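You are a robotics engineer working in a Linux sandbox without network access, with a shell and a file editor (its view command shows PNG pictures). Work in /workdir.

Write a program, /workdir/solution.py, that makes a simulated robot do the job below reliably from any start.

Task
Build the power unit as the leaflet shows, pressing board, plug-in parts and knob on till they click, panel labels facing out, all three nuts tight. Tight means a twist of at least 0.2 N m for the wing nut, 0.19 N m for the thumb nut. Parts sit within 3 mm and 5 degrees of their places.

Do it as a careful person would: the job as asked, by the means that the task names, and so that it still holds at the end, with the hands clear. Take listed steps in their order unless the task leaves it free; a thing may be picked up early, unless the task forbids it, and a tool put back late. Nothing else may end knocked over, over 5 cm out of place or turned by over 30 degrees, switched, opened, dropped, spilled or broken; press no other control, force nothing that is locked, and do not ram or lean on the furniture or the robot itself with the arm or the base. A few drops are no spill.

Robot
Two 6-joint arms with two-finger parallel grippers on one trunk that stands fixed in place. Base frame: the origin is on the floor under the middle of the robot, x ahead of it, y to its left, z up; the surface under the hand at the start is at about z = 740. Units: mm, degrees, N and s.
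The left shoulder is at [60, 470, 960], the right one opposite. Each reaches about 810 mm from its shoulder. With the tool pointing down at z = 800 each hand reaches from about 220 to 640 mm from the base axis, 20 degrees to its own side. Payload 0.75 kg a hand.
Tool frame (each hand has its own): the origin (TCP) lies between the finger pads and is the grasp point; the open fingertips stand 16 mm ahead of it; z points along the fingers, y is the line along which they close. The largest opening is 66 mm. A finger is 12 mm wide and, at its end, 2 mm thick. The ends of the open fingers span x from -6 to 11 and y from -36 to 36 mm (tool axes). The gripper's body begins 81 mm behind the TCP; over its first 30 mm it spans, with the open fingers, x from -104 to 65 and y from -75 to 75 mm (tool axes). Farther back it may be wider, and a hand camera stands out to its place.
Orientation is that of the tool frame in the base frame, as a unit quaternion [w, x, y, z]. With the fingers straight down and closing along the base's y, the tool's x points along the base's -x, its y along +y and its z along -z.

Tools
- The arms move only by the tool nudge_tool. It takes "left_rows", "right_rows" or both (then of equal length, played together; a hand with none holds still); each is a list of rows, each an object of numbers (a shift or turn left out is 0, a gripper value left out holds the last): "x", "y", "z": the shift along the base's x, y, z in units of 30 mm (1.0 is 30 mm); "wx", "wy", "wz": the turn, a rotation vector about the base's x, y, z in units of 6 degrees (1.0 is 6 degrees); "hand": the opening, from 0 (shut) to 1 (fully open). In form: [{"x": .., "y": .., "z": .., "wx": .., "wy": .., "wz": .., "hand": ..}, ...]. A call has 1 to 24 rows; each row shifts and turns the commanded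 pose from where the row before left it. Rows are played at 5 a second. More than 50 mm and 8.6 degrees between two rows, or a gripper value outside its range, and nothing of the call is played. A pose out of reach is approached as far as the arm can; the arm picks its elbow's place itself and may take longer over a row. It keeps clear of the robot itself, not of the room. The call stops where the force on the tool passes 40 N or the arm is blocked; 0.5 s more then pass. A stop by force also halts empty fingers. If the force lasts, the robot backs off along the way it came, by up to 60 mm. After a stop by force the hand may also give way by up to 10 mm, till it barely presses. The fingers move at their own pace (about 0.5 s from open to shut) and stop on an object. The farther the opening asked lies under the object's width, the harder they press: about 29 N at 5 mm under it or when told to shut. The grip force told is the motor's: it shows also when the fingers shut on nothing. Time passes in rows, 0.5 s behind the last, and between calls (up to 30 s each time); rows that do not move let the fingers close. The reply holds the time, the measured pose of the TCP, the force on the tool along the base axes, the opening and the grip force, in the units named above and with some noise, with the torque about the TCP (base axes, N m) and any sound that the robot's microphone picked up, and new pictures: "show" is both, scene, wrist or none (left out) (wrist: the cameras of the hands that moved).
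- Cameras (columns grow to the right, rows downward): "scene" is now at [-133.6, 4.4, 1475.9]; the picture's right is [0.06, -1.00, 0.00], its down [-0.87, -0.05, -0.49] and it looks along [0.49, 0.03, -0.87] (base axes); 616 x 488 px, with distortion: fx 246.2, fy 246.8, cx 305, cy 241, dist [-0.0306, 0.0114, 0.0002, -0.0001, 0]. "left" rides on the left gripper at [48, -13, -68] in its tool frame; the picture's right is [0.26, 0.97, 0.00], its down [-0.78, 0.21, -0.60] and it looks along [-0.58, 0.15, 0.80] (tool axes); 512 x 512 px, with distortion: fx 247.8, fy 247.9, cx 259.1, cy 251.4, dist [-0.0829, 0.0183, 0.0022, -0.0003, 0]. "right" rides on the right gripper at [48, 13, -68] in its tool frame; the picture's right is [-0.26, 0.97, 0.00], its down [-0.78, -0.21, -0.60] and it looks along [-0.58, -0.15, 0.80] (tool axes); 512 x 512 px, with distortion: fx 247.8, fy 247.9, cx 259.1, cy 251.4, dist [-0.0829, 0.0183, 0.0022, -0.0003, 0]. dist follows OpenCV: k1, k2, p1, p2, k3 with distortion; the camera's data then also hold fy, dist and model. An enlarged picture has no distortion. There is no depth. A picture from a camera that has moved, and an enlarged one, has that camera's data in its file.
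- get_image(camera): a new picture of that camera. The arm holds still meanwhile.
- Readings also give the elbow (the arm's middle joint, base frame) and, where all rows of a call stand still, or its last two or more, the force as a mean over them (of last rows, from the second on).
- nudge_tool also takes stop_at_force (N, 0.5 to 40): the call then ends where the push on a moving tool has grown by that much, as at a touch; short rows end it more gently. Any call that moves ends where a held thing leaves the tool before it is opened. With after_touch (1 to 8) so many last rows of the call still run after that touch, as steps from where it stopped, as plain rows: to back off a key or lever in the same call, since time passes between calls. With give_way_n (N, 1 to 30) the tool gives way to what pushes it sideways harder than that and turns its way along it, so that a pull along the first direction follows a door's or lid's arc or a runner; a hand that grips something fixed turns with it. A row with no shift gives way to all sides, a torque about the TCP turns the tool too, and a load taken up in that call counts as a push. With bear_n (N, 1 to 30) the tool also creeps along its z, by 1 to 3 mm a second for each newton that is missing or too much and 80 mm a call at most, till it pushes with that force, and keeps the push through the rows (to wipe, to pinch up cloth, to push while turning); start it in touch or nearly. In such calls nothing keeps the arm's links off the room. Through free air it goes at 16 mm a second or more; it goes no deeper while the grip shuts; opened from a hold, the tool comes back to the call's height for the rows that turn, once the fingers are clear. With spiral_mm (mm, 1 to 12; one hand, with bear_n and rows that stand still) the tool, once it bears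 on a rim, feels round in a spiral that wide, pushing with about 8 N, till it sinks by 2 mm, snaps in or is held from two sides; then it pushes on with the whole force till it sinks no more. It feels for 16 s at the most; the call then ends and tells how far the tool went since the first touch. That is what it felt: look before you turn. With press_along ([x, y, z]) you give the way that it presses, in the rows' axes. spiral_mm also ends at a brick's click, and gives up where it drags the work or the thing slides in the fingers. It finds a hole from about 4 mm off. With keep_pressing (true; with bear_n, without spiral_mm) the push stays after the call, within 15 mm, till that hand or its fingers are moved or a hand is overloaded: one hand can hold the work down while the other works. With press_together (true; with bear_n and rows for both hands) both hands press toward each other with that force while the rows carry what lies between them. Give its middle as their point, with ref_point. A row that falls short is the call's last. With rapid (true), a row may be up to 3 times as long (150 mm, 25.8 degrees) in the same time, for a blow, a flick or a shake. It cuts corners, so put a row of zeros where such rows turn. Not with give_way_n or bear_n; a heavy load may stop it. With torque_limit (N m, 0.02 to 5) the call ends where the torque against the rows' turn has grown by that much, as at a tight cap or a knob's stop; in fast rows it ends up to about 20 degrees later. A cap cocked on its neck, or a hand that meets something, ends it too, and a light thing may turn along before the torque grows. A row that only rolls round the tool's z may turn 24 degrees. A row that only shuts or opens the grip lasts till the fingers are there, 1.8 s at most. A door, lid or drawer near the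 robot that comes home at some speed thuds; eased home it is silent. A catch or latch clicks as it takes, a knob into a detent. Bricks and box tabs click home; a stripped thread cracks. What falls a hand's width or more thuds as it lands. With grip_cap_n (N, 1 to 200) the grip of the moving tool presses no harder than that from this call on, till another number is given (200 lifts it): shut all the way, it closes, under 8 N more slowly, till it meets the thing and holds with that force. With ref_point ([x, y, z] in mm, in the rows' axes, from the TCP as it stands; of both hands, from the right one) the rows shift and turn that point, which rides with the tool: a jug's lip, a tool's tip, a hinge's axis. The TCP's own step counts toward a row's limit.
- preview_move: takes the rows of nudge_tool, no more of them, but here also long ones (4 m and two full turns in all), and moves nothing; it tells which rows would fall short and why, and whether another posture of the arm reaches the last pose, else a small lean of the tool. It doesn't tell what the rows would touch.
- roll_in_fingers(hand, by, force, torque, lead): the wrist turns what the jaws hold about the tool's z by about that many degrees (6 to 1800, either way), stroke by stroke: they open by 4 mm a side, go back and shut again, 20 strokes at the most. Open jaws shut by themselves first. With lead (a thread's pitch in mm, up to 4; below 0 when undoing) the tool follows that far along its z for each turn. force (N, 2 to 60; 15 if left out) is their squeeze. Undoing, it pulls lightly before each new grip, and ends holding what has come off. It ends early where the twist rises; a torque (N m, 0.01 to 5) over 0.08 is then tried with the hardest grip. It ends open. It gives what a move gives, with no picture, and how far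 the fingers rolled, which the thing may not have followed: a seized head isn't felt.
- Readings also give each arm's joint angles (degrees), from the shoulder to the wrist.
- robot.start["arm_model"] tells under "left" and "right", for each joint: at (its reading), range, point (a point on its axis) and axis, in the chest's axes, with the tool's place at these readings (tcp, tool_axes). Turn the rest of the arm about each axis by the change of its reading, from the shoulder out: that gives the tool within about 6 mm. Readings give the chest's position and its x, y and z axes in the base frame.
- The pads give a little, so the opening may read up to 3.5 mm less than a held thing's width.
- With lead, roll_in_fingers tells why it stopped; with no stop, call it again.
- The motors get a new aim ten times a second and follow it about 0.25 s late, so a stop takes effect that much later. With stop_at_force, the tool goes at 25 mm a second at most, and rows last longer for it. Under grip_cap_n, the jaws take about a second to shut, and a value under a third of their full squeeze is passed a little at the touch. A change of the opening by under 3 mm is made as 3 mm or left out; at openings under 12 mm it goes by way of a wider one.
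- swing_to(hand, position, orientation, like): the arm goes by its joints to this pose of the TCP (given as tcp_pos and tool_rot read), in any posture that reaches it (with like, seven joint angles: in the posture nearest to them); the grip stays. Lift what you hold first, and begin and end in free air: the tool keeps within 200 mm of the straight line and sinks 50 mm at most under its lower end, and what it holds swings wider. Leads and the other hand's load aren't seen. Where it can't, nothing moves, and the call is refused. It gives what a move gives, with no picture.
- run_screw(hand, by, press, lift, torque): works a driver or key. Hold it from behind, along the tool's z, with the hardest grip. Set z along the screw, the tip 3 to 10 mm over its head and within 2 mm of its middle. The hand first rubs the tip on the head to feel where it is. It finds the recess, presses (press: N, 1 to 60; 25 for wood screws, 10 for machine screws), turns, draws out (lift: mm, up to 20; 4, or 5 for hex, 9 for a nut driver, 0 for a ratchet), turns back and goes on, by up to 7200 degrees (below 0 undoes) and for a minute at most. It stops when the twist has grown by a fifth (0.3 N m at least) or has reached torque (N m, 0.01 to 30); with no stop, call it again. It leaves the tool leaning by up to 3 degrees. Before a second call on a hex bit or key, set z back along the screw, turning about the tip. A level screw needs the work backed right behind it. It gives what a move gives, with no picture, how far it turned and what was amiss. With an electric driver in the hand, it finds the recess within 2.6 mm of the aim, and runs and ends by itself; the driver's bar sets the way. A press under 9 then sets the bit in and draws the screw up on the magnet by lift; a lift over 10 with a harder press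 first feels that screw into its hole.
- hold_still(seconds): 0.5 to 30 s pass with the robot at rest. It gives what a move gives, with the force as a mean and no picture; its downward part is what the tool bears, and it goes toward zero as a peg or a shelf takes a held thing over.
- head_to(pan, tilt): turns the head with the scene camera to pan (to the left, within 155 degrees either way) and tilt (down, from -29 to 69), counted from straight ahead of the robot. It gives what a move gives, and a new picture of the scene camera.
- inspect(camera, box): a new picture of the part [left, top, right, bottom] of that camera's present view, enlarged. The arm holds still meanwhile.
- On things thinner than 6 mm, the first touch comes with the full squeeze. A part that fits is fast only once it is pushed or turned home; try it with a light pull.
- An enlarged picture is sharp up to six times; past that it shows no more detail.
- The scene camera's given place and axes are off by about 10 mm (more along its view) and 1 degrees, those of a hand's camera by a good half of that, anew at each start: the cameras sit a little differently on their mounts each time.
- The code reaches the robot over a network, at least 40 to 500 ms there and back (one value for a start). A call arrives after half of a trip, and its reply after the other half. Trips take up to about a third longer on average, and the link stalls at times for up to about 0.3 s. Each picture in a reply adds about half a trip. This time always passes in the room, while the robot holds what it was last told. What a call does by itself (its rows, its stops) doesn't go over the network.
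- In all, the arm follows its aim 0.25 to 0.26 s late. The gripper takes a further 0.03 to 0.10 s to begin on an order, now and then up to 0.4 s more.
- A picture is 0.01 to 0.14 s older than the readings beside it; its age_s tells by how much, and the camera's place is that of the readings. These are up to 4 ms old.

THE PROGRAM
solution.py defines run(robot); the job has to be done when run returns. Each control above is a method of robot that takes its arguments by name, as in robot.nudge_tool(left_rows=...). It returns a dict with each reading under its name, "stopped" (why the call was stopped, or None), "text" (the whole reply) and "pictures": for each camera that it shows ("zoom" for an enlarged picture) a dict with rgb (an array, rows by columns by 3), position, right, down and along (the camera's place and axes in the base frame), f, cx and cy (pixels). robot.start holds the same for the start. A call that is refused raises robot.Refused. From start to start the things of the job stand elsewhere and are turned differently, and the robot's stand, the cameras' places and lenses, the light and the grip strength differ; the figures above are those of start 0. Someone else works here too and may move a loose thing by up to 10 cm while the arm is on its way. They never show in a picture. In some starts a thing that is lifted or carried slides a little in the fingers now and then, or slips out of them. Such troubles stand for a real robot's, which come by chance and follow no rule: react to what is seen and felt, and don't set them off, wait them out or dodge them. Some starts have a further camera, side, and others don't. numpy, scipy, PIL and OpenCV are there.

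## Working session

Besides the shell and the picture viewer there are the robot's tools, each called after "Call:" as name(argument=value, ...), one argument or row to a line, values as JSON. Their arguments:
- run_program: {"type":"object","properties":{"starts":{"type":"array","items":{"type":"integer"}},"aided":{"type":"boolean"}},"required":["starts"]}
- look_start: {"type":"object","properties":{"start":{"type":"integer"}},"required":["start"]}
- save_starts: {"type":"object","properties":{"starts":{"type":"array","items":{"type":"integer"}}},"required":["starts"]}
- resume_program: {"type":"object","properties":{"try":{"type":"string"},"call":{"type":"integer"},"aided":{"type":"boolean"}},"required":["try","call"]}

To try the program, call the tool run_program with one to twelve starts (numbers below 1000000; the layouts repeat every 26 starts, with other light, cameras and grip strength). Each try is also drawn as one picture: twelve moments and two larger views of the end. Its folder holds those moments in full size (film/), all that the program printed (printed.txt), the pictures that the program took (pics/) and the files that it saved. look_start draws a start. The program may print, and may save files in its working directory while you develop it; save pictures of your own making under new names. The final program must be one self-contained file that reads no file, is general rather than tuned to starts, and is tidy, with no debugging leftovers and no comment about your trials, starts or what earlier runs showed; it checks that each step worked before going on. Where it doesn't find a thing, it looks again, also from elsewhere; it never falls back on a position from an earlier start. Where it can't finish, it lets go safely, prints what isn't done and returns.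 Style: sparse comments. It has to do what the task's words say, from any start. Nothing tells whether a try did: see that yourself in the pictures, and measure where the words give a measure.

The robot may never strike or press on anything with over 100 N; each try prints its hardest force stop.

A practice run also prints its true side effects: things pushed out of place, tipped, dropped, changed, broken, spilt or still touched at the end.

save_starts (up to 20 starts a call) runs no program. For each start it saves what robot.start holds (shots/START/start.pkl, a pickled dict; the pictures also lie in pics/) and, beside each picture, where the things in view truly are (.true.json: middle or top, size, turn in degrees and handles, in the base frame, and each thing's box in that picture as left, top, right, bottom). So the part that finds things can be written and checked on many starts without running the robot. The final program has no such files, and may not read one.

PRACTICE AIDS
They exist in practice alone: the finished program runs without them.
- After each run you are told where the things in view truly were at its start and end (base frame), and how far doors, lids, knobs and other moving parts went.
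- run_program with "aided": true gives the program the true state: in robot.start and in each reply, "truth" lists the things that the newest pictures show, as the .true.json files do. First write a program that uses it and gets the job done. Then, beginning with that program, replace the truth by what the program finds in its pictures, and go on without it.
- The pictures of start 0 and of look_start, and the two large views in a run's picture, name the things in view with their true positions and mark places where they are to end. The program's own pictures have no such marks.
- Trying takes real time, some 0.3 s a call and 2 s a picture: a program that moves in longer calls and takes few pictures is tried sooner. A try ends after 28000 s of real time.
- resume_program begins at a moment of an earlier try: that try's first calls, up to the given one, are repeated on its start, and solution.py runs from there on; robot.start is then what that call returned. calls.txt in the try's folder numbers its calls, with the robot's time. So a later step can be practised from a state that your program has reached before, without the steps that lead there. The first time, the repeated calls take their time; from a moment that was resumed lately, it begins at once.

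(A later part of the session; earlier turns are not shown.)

View /workdir/pics/c1.png

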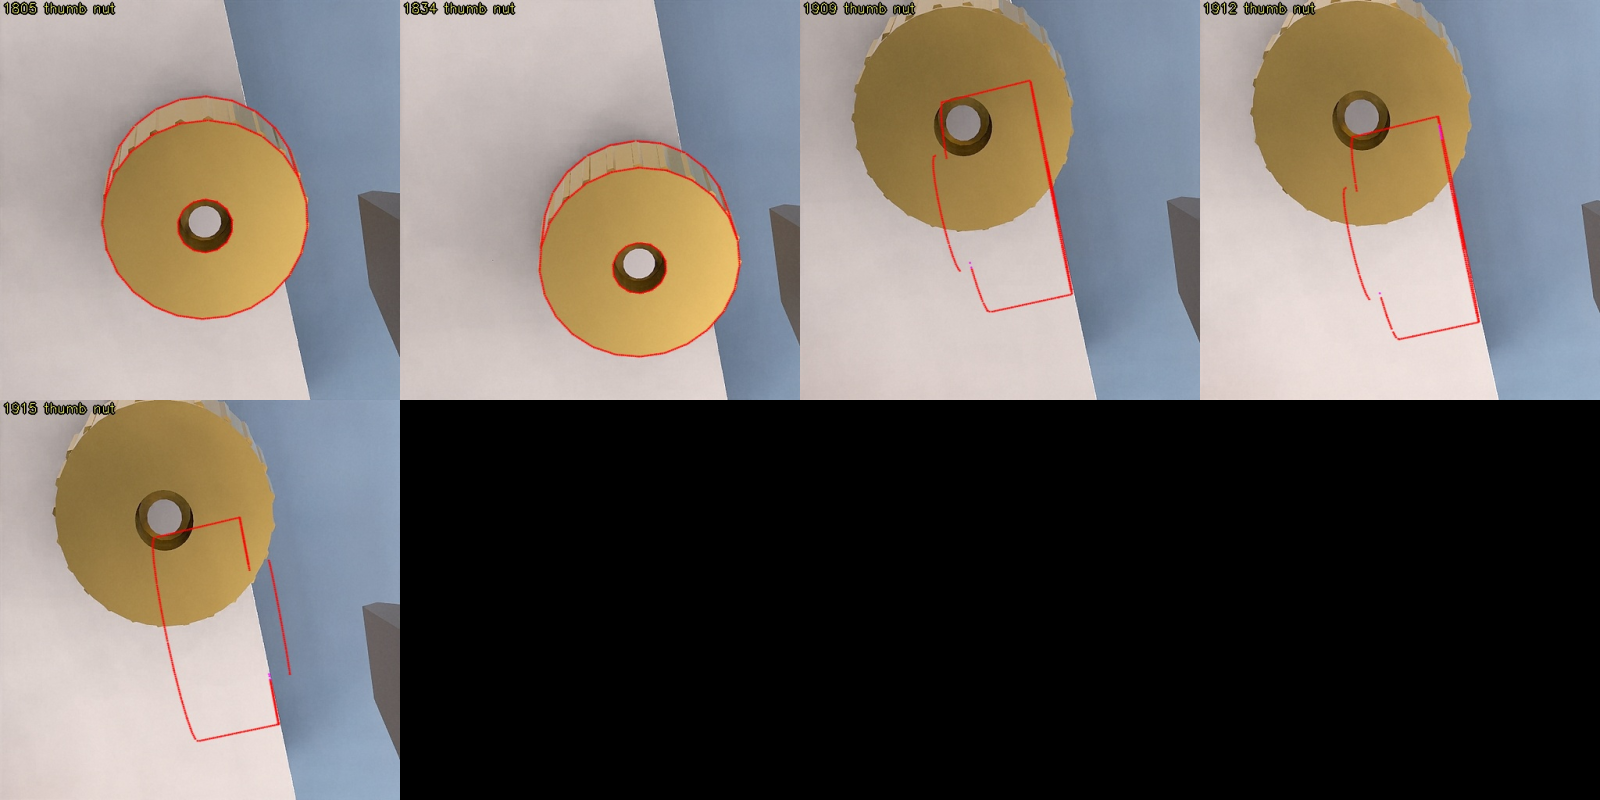

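```bash
cd /workdir && ls && wc -l src/*.py && ls runs | tail -20
```

```text
bak
dev
pics
runs
shots
solution.py
src
start0
   101 src/a_geom.py
   127 src/b_shape.py
   164 src/c_parts.py
   218 src/d_vision.py
   110 src/e_arm.py
   276 src/f_motion.py
    97 src/g_calibrate.py
   247 src/h_find.py
   194 src/i_things.py
   158 src/j_plan.py
   414 src/k_world.py
   250 src/m_build.py
   156 src/n_job.py
  2512 total
039_start7
040_start12
040_start17
040_start21
040_start22
040_start23
040_start4
041_start22
042_start1
042_start11
042_start119
042_start121
042_start122
042_start123
042_start13
042_start14
042_start20
042_start3
042_start5
042_start9
```

```bash
cd /workdir && cat src/m_build.py
```

```text
# ---------------------------------------------------------------- handling parts

AIM_SHIFTS = np.array([(0, 0, 0), (0, 0, 0), (-1.2, 0, 0), (1.2, 0, 0), (0, 1.2, 0), (0, -1.2, 0), (-2.4, 0, 0), (2.4, 0, 0)])


class Hands:
    def __init__(self, robot):
        self.arms = [Arm(robot, side) for side in SHOULDERS]
        self.world, self.load = World(self.arms), None

    def opening(self, T, width, relief, most):
        """The widest opening that leaves the fingers clear of the neighbours."""
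        return next((min(width + room, OPENING) for room in range(most, 5, -2)
                     if relief.pinch(T, min(width + room, OPENING), True) < 0), width + 5)

    def hover(self, arm, T, relief, least, width=None):
        points = self.load.hull if self.load else np.zeros((0, 3))
        height = max(least, relief.lift(apply(T, np.vstack([hand_at(width or arm.width), points]))) + 12)
        self.world.make_way(arm)
        arm.travel(arm.aloft(T, height, 3.5), relief, width, points)

    def take(self, arm, T, width, name):
        """Comes down from the hover to T and grips."""
        arm.slide(arm.aloft(T, arm.tool[2, 3] - T[2, 3] - 6, 1.5))
        arm.poise(T, PAD, 0.6)
        for _ in range(2):
            if arm.tool[2, 3] > T[2, 3] + 1.8:
                arm.close_in(T, PAD)
        log("at", offset(T, arm.tool) * U)  #D
        if arm.tool[2, 3] > T[2, 3] + 3:
            arm.kin.shunned.append(T)
            raise Trouble(f"the fingers do not get down round the {name}")
        arm.grip(0)
        log("grip", arm.width, arm.reply[arm.side + "_grasp_force"])  #D
        if arm.width < 0.35 * width - 0.5 or abs(arm.width + 1.2 - width) > 3.5:
            arm.grip(width + 10)
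            raise Trouble(f"a poor grip on the {name}")

    def pick(self, thing, route):
        world = self.world
        for _ in range(4):
            cost, arm, approach, grasp, width = route.pick(thing.pose)
            if arm is None:
                raise Trouble(f"no way to grip the {thing.name} and bring it there")
            planned = thing.pose @ approach
            log("== pick", thing.name, cost, arm.side, width, np.arccos(-planned[2, 2] * 0.9999) / DEG)  #D
            self.hover(arm, planned, world.relief(), 35, self.opening(planned, width, route.relief, thing.kind.room))
            if not world.sight(arm, thing, thing.kind.prior, 10):
                thing.lost = True
                raise Trouble(f"the {thing.name} is not where it was")
            if not thing.told:
                raise Trouble(f"the {thing.name} lies differently")
            if (abs(offset(planned, thing.pose @ approach)) < np.repeat((14, 12 * DEG), 3)).all():
                break
        else:
            raise Trouble(f"the {thing.name} is seen somewhere else each time")
        self.take(arm, thing.pose @ approach, width, thing.name)
        self.load, thing.fallen = Load(arm, thing, grasp, width), False
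        arm.rise(max(route.relief.lift(apply(thing.pose, thing.kind.hull), True), 0) + 18, 8)
        self.check_load()

    def check_load(self, *views):
        if not self.load.held or not self.world.sight_held(self.load, *views):
            raise Trouble(f"the {self.load.thing.name} has slipped")

    def let_go(self, relief):
        load, arm = self.load, self.load.arm
        arm.bear(0)
        load.thing.pose, self.load = arm.tool @ load.pose, None
        arm.grip(self.opening(arm.tool, max(load.width, arm.width), relief, min(load.thing.kind.room, 14)))
        arm.rise(36, 10)

    def set_down(self, pose, relief):
        load, arm = self.load, self.load.arm
        self.hover(arm, pose @ inv(load.pose), relief, 32)
        if not load.held:
            raise Trouble(f"the {load.thing.name} has slipped")
        load.thing.lost = not self.world.sight_held(load)
        T = pose @ inv(load.pose)
        if load.seen:
            arm.poise(raised(T, -2), PAD, 0)
        for _ in range(2):
            if arm.tool[2, 3] > T[2, 3] + 1.5:
                arm.sink([2.5] * 18)
        log("down", offset(T, arm.tool) * U)  #D
        if load.seen and arm.tool[2, 3] > T[2, 3] + 5:
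            self.world.free[cells_of(apply(pose, load.thing.kind.hull))] = False
            raise Trouble(f"something is in the way of the {load.thing.name}")
        self.let_go(relief)
        load.thing.pose = pose

    def carry(self, thing, route):
        """Takes a thing by the route's stops, till it is held fit for the goal, which is returned."""
        for _ in range(6):
            if not self.load:
                self.pick(thing, route)
            cost, pose, there = route.put(self.load.arm, inv(self.load.pose), self.load.width)
            log("put", cost, there, pose[:3, 3])  #D
            if not np.isfinite(cost):
                raise Trouble(f"no place for the {thing.name} as it is held")
            if there:
                return pose
            self.set_down(pose, route.relief)
            if not len(route.goals):
                return pose
        raise Trouble(f"the {thing.name} does not come to lie right in the hand")

    def aim(self, site, local, relief):
        """Holds the part over its site, ever anew and a little elsewhere. Yields its place as seen from there."""
        world, load, arm = self.world, self.load, self.load.arm
        host = world.named(site.host)
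        marks = load.thing.kind.hull * (1, 1, 0) * (len(load.thing.kind.same) < YAWS and not site.torque)

        def seated():
            return host.pose @ local @ inv(load.pose)

        self.hover(arm, host.pose @ shift(site.shy) @ local @ inv(load.pose), relief, site.entry + 34)
        for change in AIM_SHIFTS:
            self.check_load(*(world.second_view(load) if "panel" in site.part else ()))
            if not world.sight_unit(arm, 8) and load.thing.shape.radius < 70:
                world.named("chassis").lost = True
                raise Trouble("the unit is not where it was")
            if slack(arm.kin.rough_joints(seated())) < -4 * DEG:
                raise Trouble(f"the {site.part} has turned in the fingers")
            aside = shift(seated()[:3, :3] @ change * (1, 1, 0) + (site.entry + 2) * UP)
            for again in range(3):
                arm.poise(aside @ seated(), load.pose[:3, 3])
                if not again:
                    self.check_load()
                    world.sight_unit(arm)
                arm.close_in(aside @ seated(), load.pose[:3, 3])
                log("at", offset(aside @ seated() @ load.pose, arm.tool @ load.pose) * U)  #D
                if arm.miss(aside @ seated(), apply(load.pose, marks)) < 0.7 + 0.2 * again:
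                    break
            yield host.pose @ local
            arm.slide(arm.aloft(seated(), site.entry + 34, 3), 8)
        raise Trouble(f"the {site.part} does not go in")

    def feed(self, place, snug):
        """Lowers the part towards its place, feeling its way; True if less than `snug` is left."""
        load, arm = self.load, self.load.arm
        for _ in range(12):
            long = max(load.height_over(place) - 16, 0)
            arm.sink([3, 3, 3, *[long / (long // 12 + 1)] * int(np.ceil(long / 12)), 3, 3, 3, 3, 3])
            before = load.height_over(place)
            log("sunk", offset(place, arm.tool @ load.pose) * U)  #D
            if before < snug:
                return True
            arm.jiggle(min(2 * DEG, 1.5 / load.thing.shape.radius))
            log("wiggled", offset(place, arm.tool @ load.pose) * U)  #D
            if load.height_over(place) > before - 1.2:
                break
        return load.height_over(place) < snug

    def push(self, place, snug):
        """Pushes the held part in; False if that only tips it."""
        load, arm = self.load, self.load.arm
        for force in (8, 14, 20, 26):
            if not arm.clicked:
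                arm.bear(force)
                log("push", force, offset(place, arm.tool @ load.pose) * U, np.array(arm.reply[arm.side + "_ft_force"]))  #D
            if not arm.clicked:
                self.check_load()
                if norm(offset(place, arm.tool @ load.pose)[3:5]) > 5 * DEG or load.height_over(place) > snug + 1.5:
                    arm.bear(0)
                    return False
        return True

    def insert(self, site, local, relief):
        """Puts the held part into its site and lets go."""
        self.load.arm.heard = ""
        for k, place in enumerate(self.aim(site, local, relief)):
            snug = site.snug + 0.12 * k
            if self.feed(place, snug) and (not site.clicks or self.push(place, snug)) or self.load.arm.clicked:
                break
        self.let_go(relief)

    def press(self, arm, thing):
        """Presses on the part below with the fingertips, ever harder till it clicks."""
        top = apply(thing.pose, thing.kind.top)
        T = shift(top - apply(arm.tool, (PAD[0], 0, TIP))) @ arm.tool
        arm.slide(arm.aloft(T, 34, 2))
        arm.grip(6)
        arm.poise(T, PAD, 0.5)
        arm.sink([3] * 5)
        for force in (12, 18, 24, 29, 34):
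            if not arm.clicked:
                arm.bear(force)
                log("press", force, offset(T, arm.tool) * U, np.array(arm.reply[arm.side + "_ft_force"]))  #D
        arm.bear(0)
        arm.rise(25, 10)
        arm.grip(50)

    def screw(self, nut, torque, relief):
        """Gives the nut one stroke; True if it is tight."""
        (width, upright), axis = NUT_GRIPS[nut.name], nut.pose[:3, 3]
        arm = min(self.arms, key=lambda arm: norm(arm.shoulder[:3, 3] - axis))
        T = max(plumb(nut.pose) @ nut.kind.same @ upright, key=lambda T: len(arm.stroke(about(axis, rz(12 * DEG)) @ T, axis, relief)))
        self.hover(arm, T, relief, 33, 44)
        if not self.world.sight(arm, nut, spread(3, 1, 1, 30), 6):
            raise Trouble(f"the {nut.name} is not seen on its thread")
        log("nut", (inv(self.world.named("chassis").pose) @ nut.pose)[:3, 3])  #D
        T = min(plumb(nut.pose) @ nut.kind.same @ upright, key=lambda T: norm(offset(arm.tool, T)[3:]))
        if norm(offset(arm.tool, T)[3:]) > 12 * DEG:
            return False
        arm.grip(width + 14)
        self.take(arm, T, width, nut.name)
        held, path = inv(arm.tool) @ nut.pose, arm.stroke(arm.tool, nut.pose[:3, 3], relief)[1:]
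        twist, strained = 0.0, 0
        while len(path) and twist < torque + 0.08 and strained < 14:
            rows, path = np.split(path, [1 if twist > 0.08 else 4])
            try:
                twist = arm.twist(rows)
            except Stopped:
                if twist < torque:
                    raise
                break
            strained += twist > torque - 0.02
            log("twist", twist, arm.width)  #D
        arm.bear(0)
        nut.pose = arm.tool @ held
        arm.grip(width + 14)
        arm.rise(30, 10)
        return twist >= torque + 0.04 or strained >= 14

    def drag(self, arm, T, move):
        """Pulls the unit along by the stud that the hand grips at T, just as hard as it takes."""
        chassis, way, force = self.world.named("chassis"), unit(move), 3.0
        local = inv(chassis.pose) @ T
        self.hover(arm, T, self.world.relief(), 40, 26)
        if not self.world.sight_unit(arm, 8):
            chassis.lost = True
            raise Trouble("the unit is not where it was")
        self.take(arm, chassis.pose @ local, 6, "stud")
        start, done, chassis.lost = arm.tool, 0.0, True
        for _ in range(70):
            before, ahead = arm.tool, shift(way * (done + 4)) @ start
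            arm.play([arm.kin.joints(ahead)], push=[np.r_[force * way + (ahead - before)[:3, 3] * (0.15, 0.15, 0), 0, 0, 0]])
            step = (apply(arm.tool, PAD) - apply(before, PAD)) * (1, 1, 0)
            done, force = done + step @ way, np.clip(force + 0.25 * np.clip(6 - step @ way, -6, 5), 1.5, 24)
            chassis.pose = dragged(chassis.pose, apply(local, PAD), unit(step), norm(step))[-1]
            log("drag", done, force, offset(shift(way * done) @ start, arm.tool) * U, arm.width)  #D
            if done > norm(move) - 4:
                break
        arm.bear(0)
        arm.grip(26)
        arm.rise(60, 12)
        chassis.lost = not self.world.sight_unit(arm, 25)
```

```bash
cd /workdir && cat src/n_job.py; cat solution.py
```

```text
# ---------------------------------------------------------------- the job

TRIES = 10


class Job:
    def __init__(self, robot):
        self.robot, self.hands = robot, Hands(robot)
        self.world, self.sites = self.hands.world, list(STEPS)

    def persist(self, step, *about):
        for _ in range(TRIES):
            try:
                return step(*about)
            except (Trouble, self.robot.Refused) as trouble:
                log("!!! TROUBLE", trouble)  #D
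                last = trouble
                self.recover()
        raise Trouble(last)

    def recover(self):
        """Gets the hands clear after a mishap."""
        load = self.hands.load
        for arm in self.hands.arms:
            if not arm.parked:
                with suppress(Stopped):
                    arm.bear(0)
                    if load and load.arm is arm:
                        load.thing.pose = arm.tool @ load.pose
                        if not load.held:
                            load.thing.lost, load.thing.fallen, self.hands.load = True, True, None
                    elif arm.squeezing:
                        arm.grip(arm.width + 10)
                    points = np.vstack([hand_at(arm.width), *([load.hull] if load and load.arm is arm else [])])
                    lift = self.world.relief(load and load.thing).lift(apply(arm.tool, points)) + 20
                    if lift > 5:
                        arm.rise(min(lift, 90), 10)

    def refind(self, thing):
        """Makes sure that it is known where the thing is, and which way round."""
        if thing.lost:
            self.world.search(thing)
        if not thing.told and not self.world.tell_apart(thing):
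            thing.lost = True
            raise Trouble(f"the {thing.name} is not where it was")

    def put_aside(self, things, footprint=np.zeros((0, 3))):
        for thing in things:
            log("== aside", thing.name)  #D
            if not self.hands.load:
                self.refind(thing)
            self.hands.carry(thing, self.world.route_aside(thing, footprint))

    def pull(self, pull):
        log("== pull", pull.arm.side, pull.move, [t.name for t in pull.blockers])  #D
        self.put_aside(pull.blockers, posed(pull.poses, UNIT_OUTLINE))
        self.hands.drag(pull.arm, pull.tool, pull.move)
        self.refind(self.world.named("chassis"))

    def get_ready(self, thing):
        """Frees the hands where it can, finds what is lost, and draws the unit within reach for the next part."""
        world, chassis, load = self.world, self.world.named("chassis"), self.hands.load
        if load and (load.thing is not thing or world.has_room_for(load)):
            self.put_aside([load.thing])
        for other in (chassis, *world.things):
            if other.lost:
                self.refind(other)
        for _ in range(4):
            if not self.hands.load and world.overreach(chassis.pose, self.sites[:1])[0] > 0:
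                for pull in islice(world.pulls(self.sites, False), 1):
                    self.pull(pull)

    def open_route(self, thing, site):
        """The part's route, once the other parts or the unit are out of its way."""
        for _ in range(4):
            route = self.world.route(thing, site)
            if self.hands.load or route.pick(thing.pose).arm:
                return route
            blockers = self.world.blockers(thing, site)
            if blockers:
                self.put_aside(*blockers)
            else:
                self.pull(self.world.freeing_pull(thing, self.sites))
        raise Trouble(f"the {thing.name} has no way to its place")

    def place(self, site, thing):
        world, hands, host = self.world, self.hands, self.world.named(site.host)
        self.get_ready(thing)
        if not hands.load:
            self.refind(thing)
        route = self.open_route(thing, site)
        local, arm = inv(host.pose) @ hands.carry(thing, route), hands.load.arm
        hands.insert(site, local, route.relief)
        miss = self.misfit(arm, thing, host, local)
        if site.clicks and not arm.clicked and miss < 7:
            with suppress(Stopped):
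                hands.press(arm, thing)
            miss = self.misfit(arm, thing, host, local)
        if not (site.clicks and arm.clicked) and miss > (1 if site.clicks else 8 if site.torque else 3):
            raise Trouble(f"the {thing.name} does not sit right")
        if thing.shape.radius > 70 and miss < 3:
            return moved(local, offset(local, inv(host.pose) @ thing.pose) * (1, 1, 0, 0, 0, 1))
        return local

    def misfit(self, arm, thing, host, local):
        """How far the part under the hand is seen to be from its place, a degree of tilt counting 0.6 mm."""
        if "panel" in thing.name:
            near_side = max(self.world.sides(thing), key=lambda side: side @ (arm.shoulder[:3, 3] - thing.middle))
            self.world.face(thing.middle, 240, near_side, [arm])
        self.world.sight_unit(arm)
        if not self.world.sight(arm, thing, spread(2, 2, 3, 3), 4, host.pose @ local):
            return np.inf
        d = offset(host.pose @ local, thing.pose)
        log("check", d * U, arm.heard)  #D
        return max(norm(d[:3]), 0.6 * norm(d[3:5]) / DEG)

    def tighten(self, site, nut):
        self.get_ready(nut)
        if not any(self.hands.screw(nut, site.torque, self.world.relief(nut)) for _ in range(25)):
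            raise Trouble(f"the {nut.name} does not get tight")

    def build(self, site):
        host = self.world.named(site.host)
        thing = min((thing for thing in self.world.things if thing.name == site.part and not thing.host),
                    key=lambda thing: norm(thing.middle - host.middle))
        local = self.persist(self.place, site, thing)
        if site.torque:
            self.persist(self.tighten, site, thing)
            local = site.pose @ rz(heading((inv(host.pose) @ thing.pose)[:, 0]))
        thing.host, thing.local = host, local

    def work(self):
        self.persist(self.world.survey)
        while self.sites:
            checkpoint(self)  #D
            self.build(self.sites[0])
            del self.sites[0]

    def retire(self):
        if self.hands.load:
            self.put_aside([self.hands.load.thing])
        self.world.make_way(None)


def run(robot):
    job = Job(robot)
    try:
        job.work()
    except Trouble as trouble:
        print(f"Stopped, because {trouble}. Not done:", ", ".join(site.part for site in job.sites))
    try:
        job.persist(job.retire)
    except Trouble as trouble:
        print(f"The hands are not parked, because {trouble}.")
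exec(open('/workdir/dev/harness.py').read());exec(open('/workdir/dev/droptest.py').read())
def run(robot):
  global TRIES
  s=int(os.getcwd().split('start')[-1])
  try:
    J=Job(Spy(robot));H=J.hands;W=J.world;W.survey()
    if s>100:
        TRIES=3;droptest(J,[0,1,2,3,4,5,6,7,8,9,10,11,12,13,17,18],s)
    else:
      for i in range(20):
        J.sites=STEPS[i:];dump(H,i);J.build(STEPS[i])
    dump(H,20);J.retire();log('ALL DONE')
  except Exception: log(traceback.format_exc())
```

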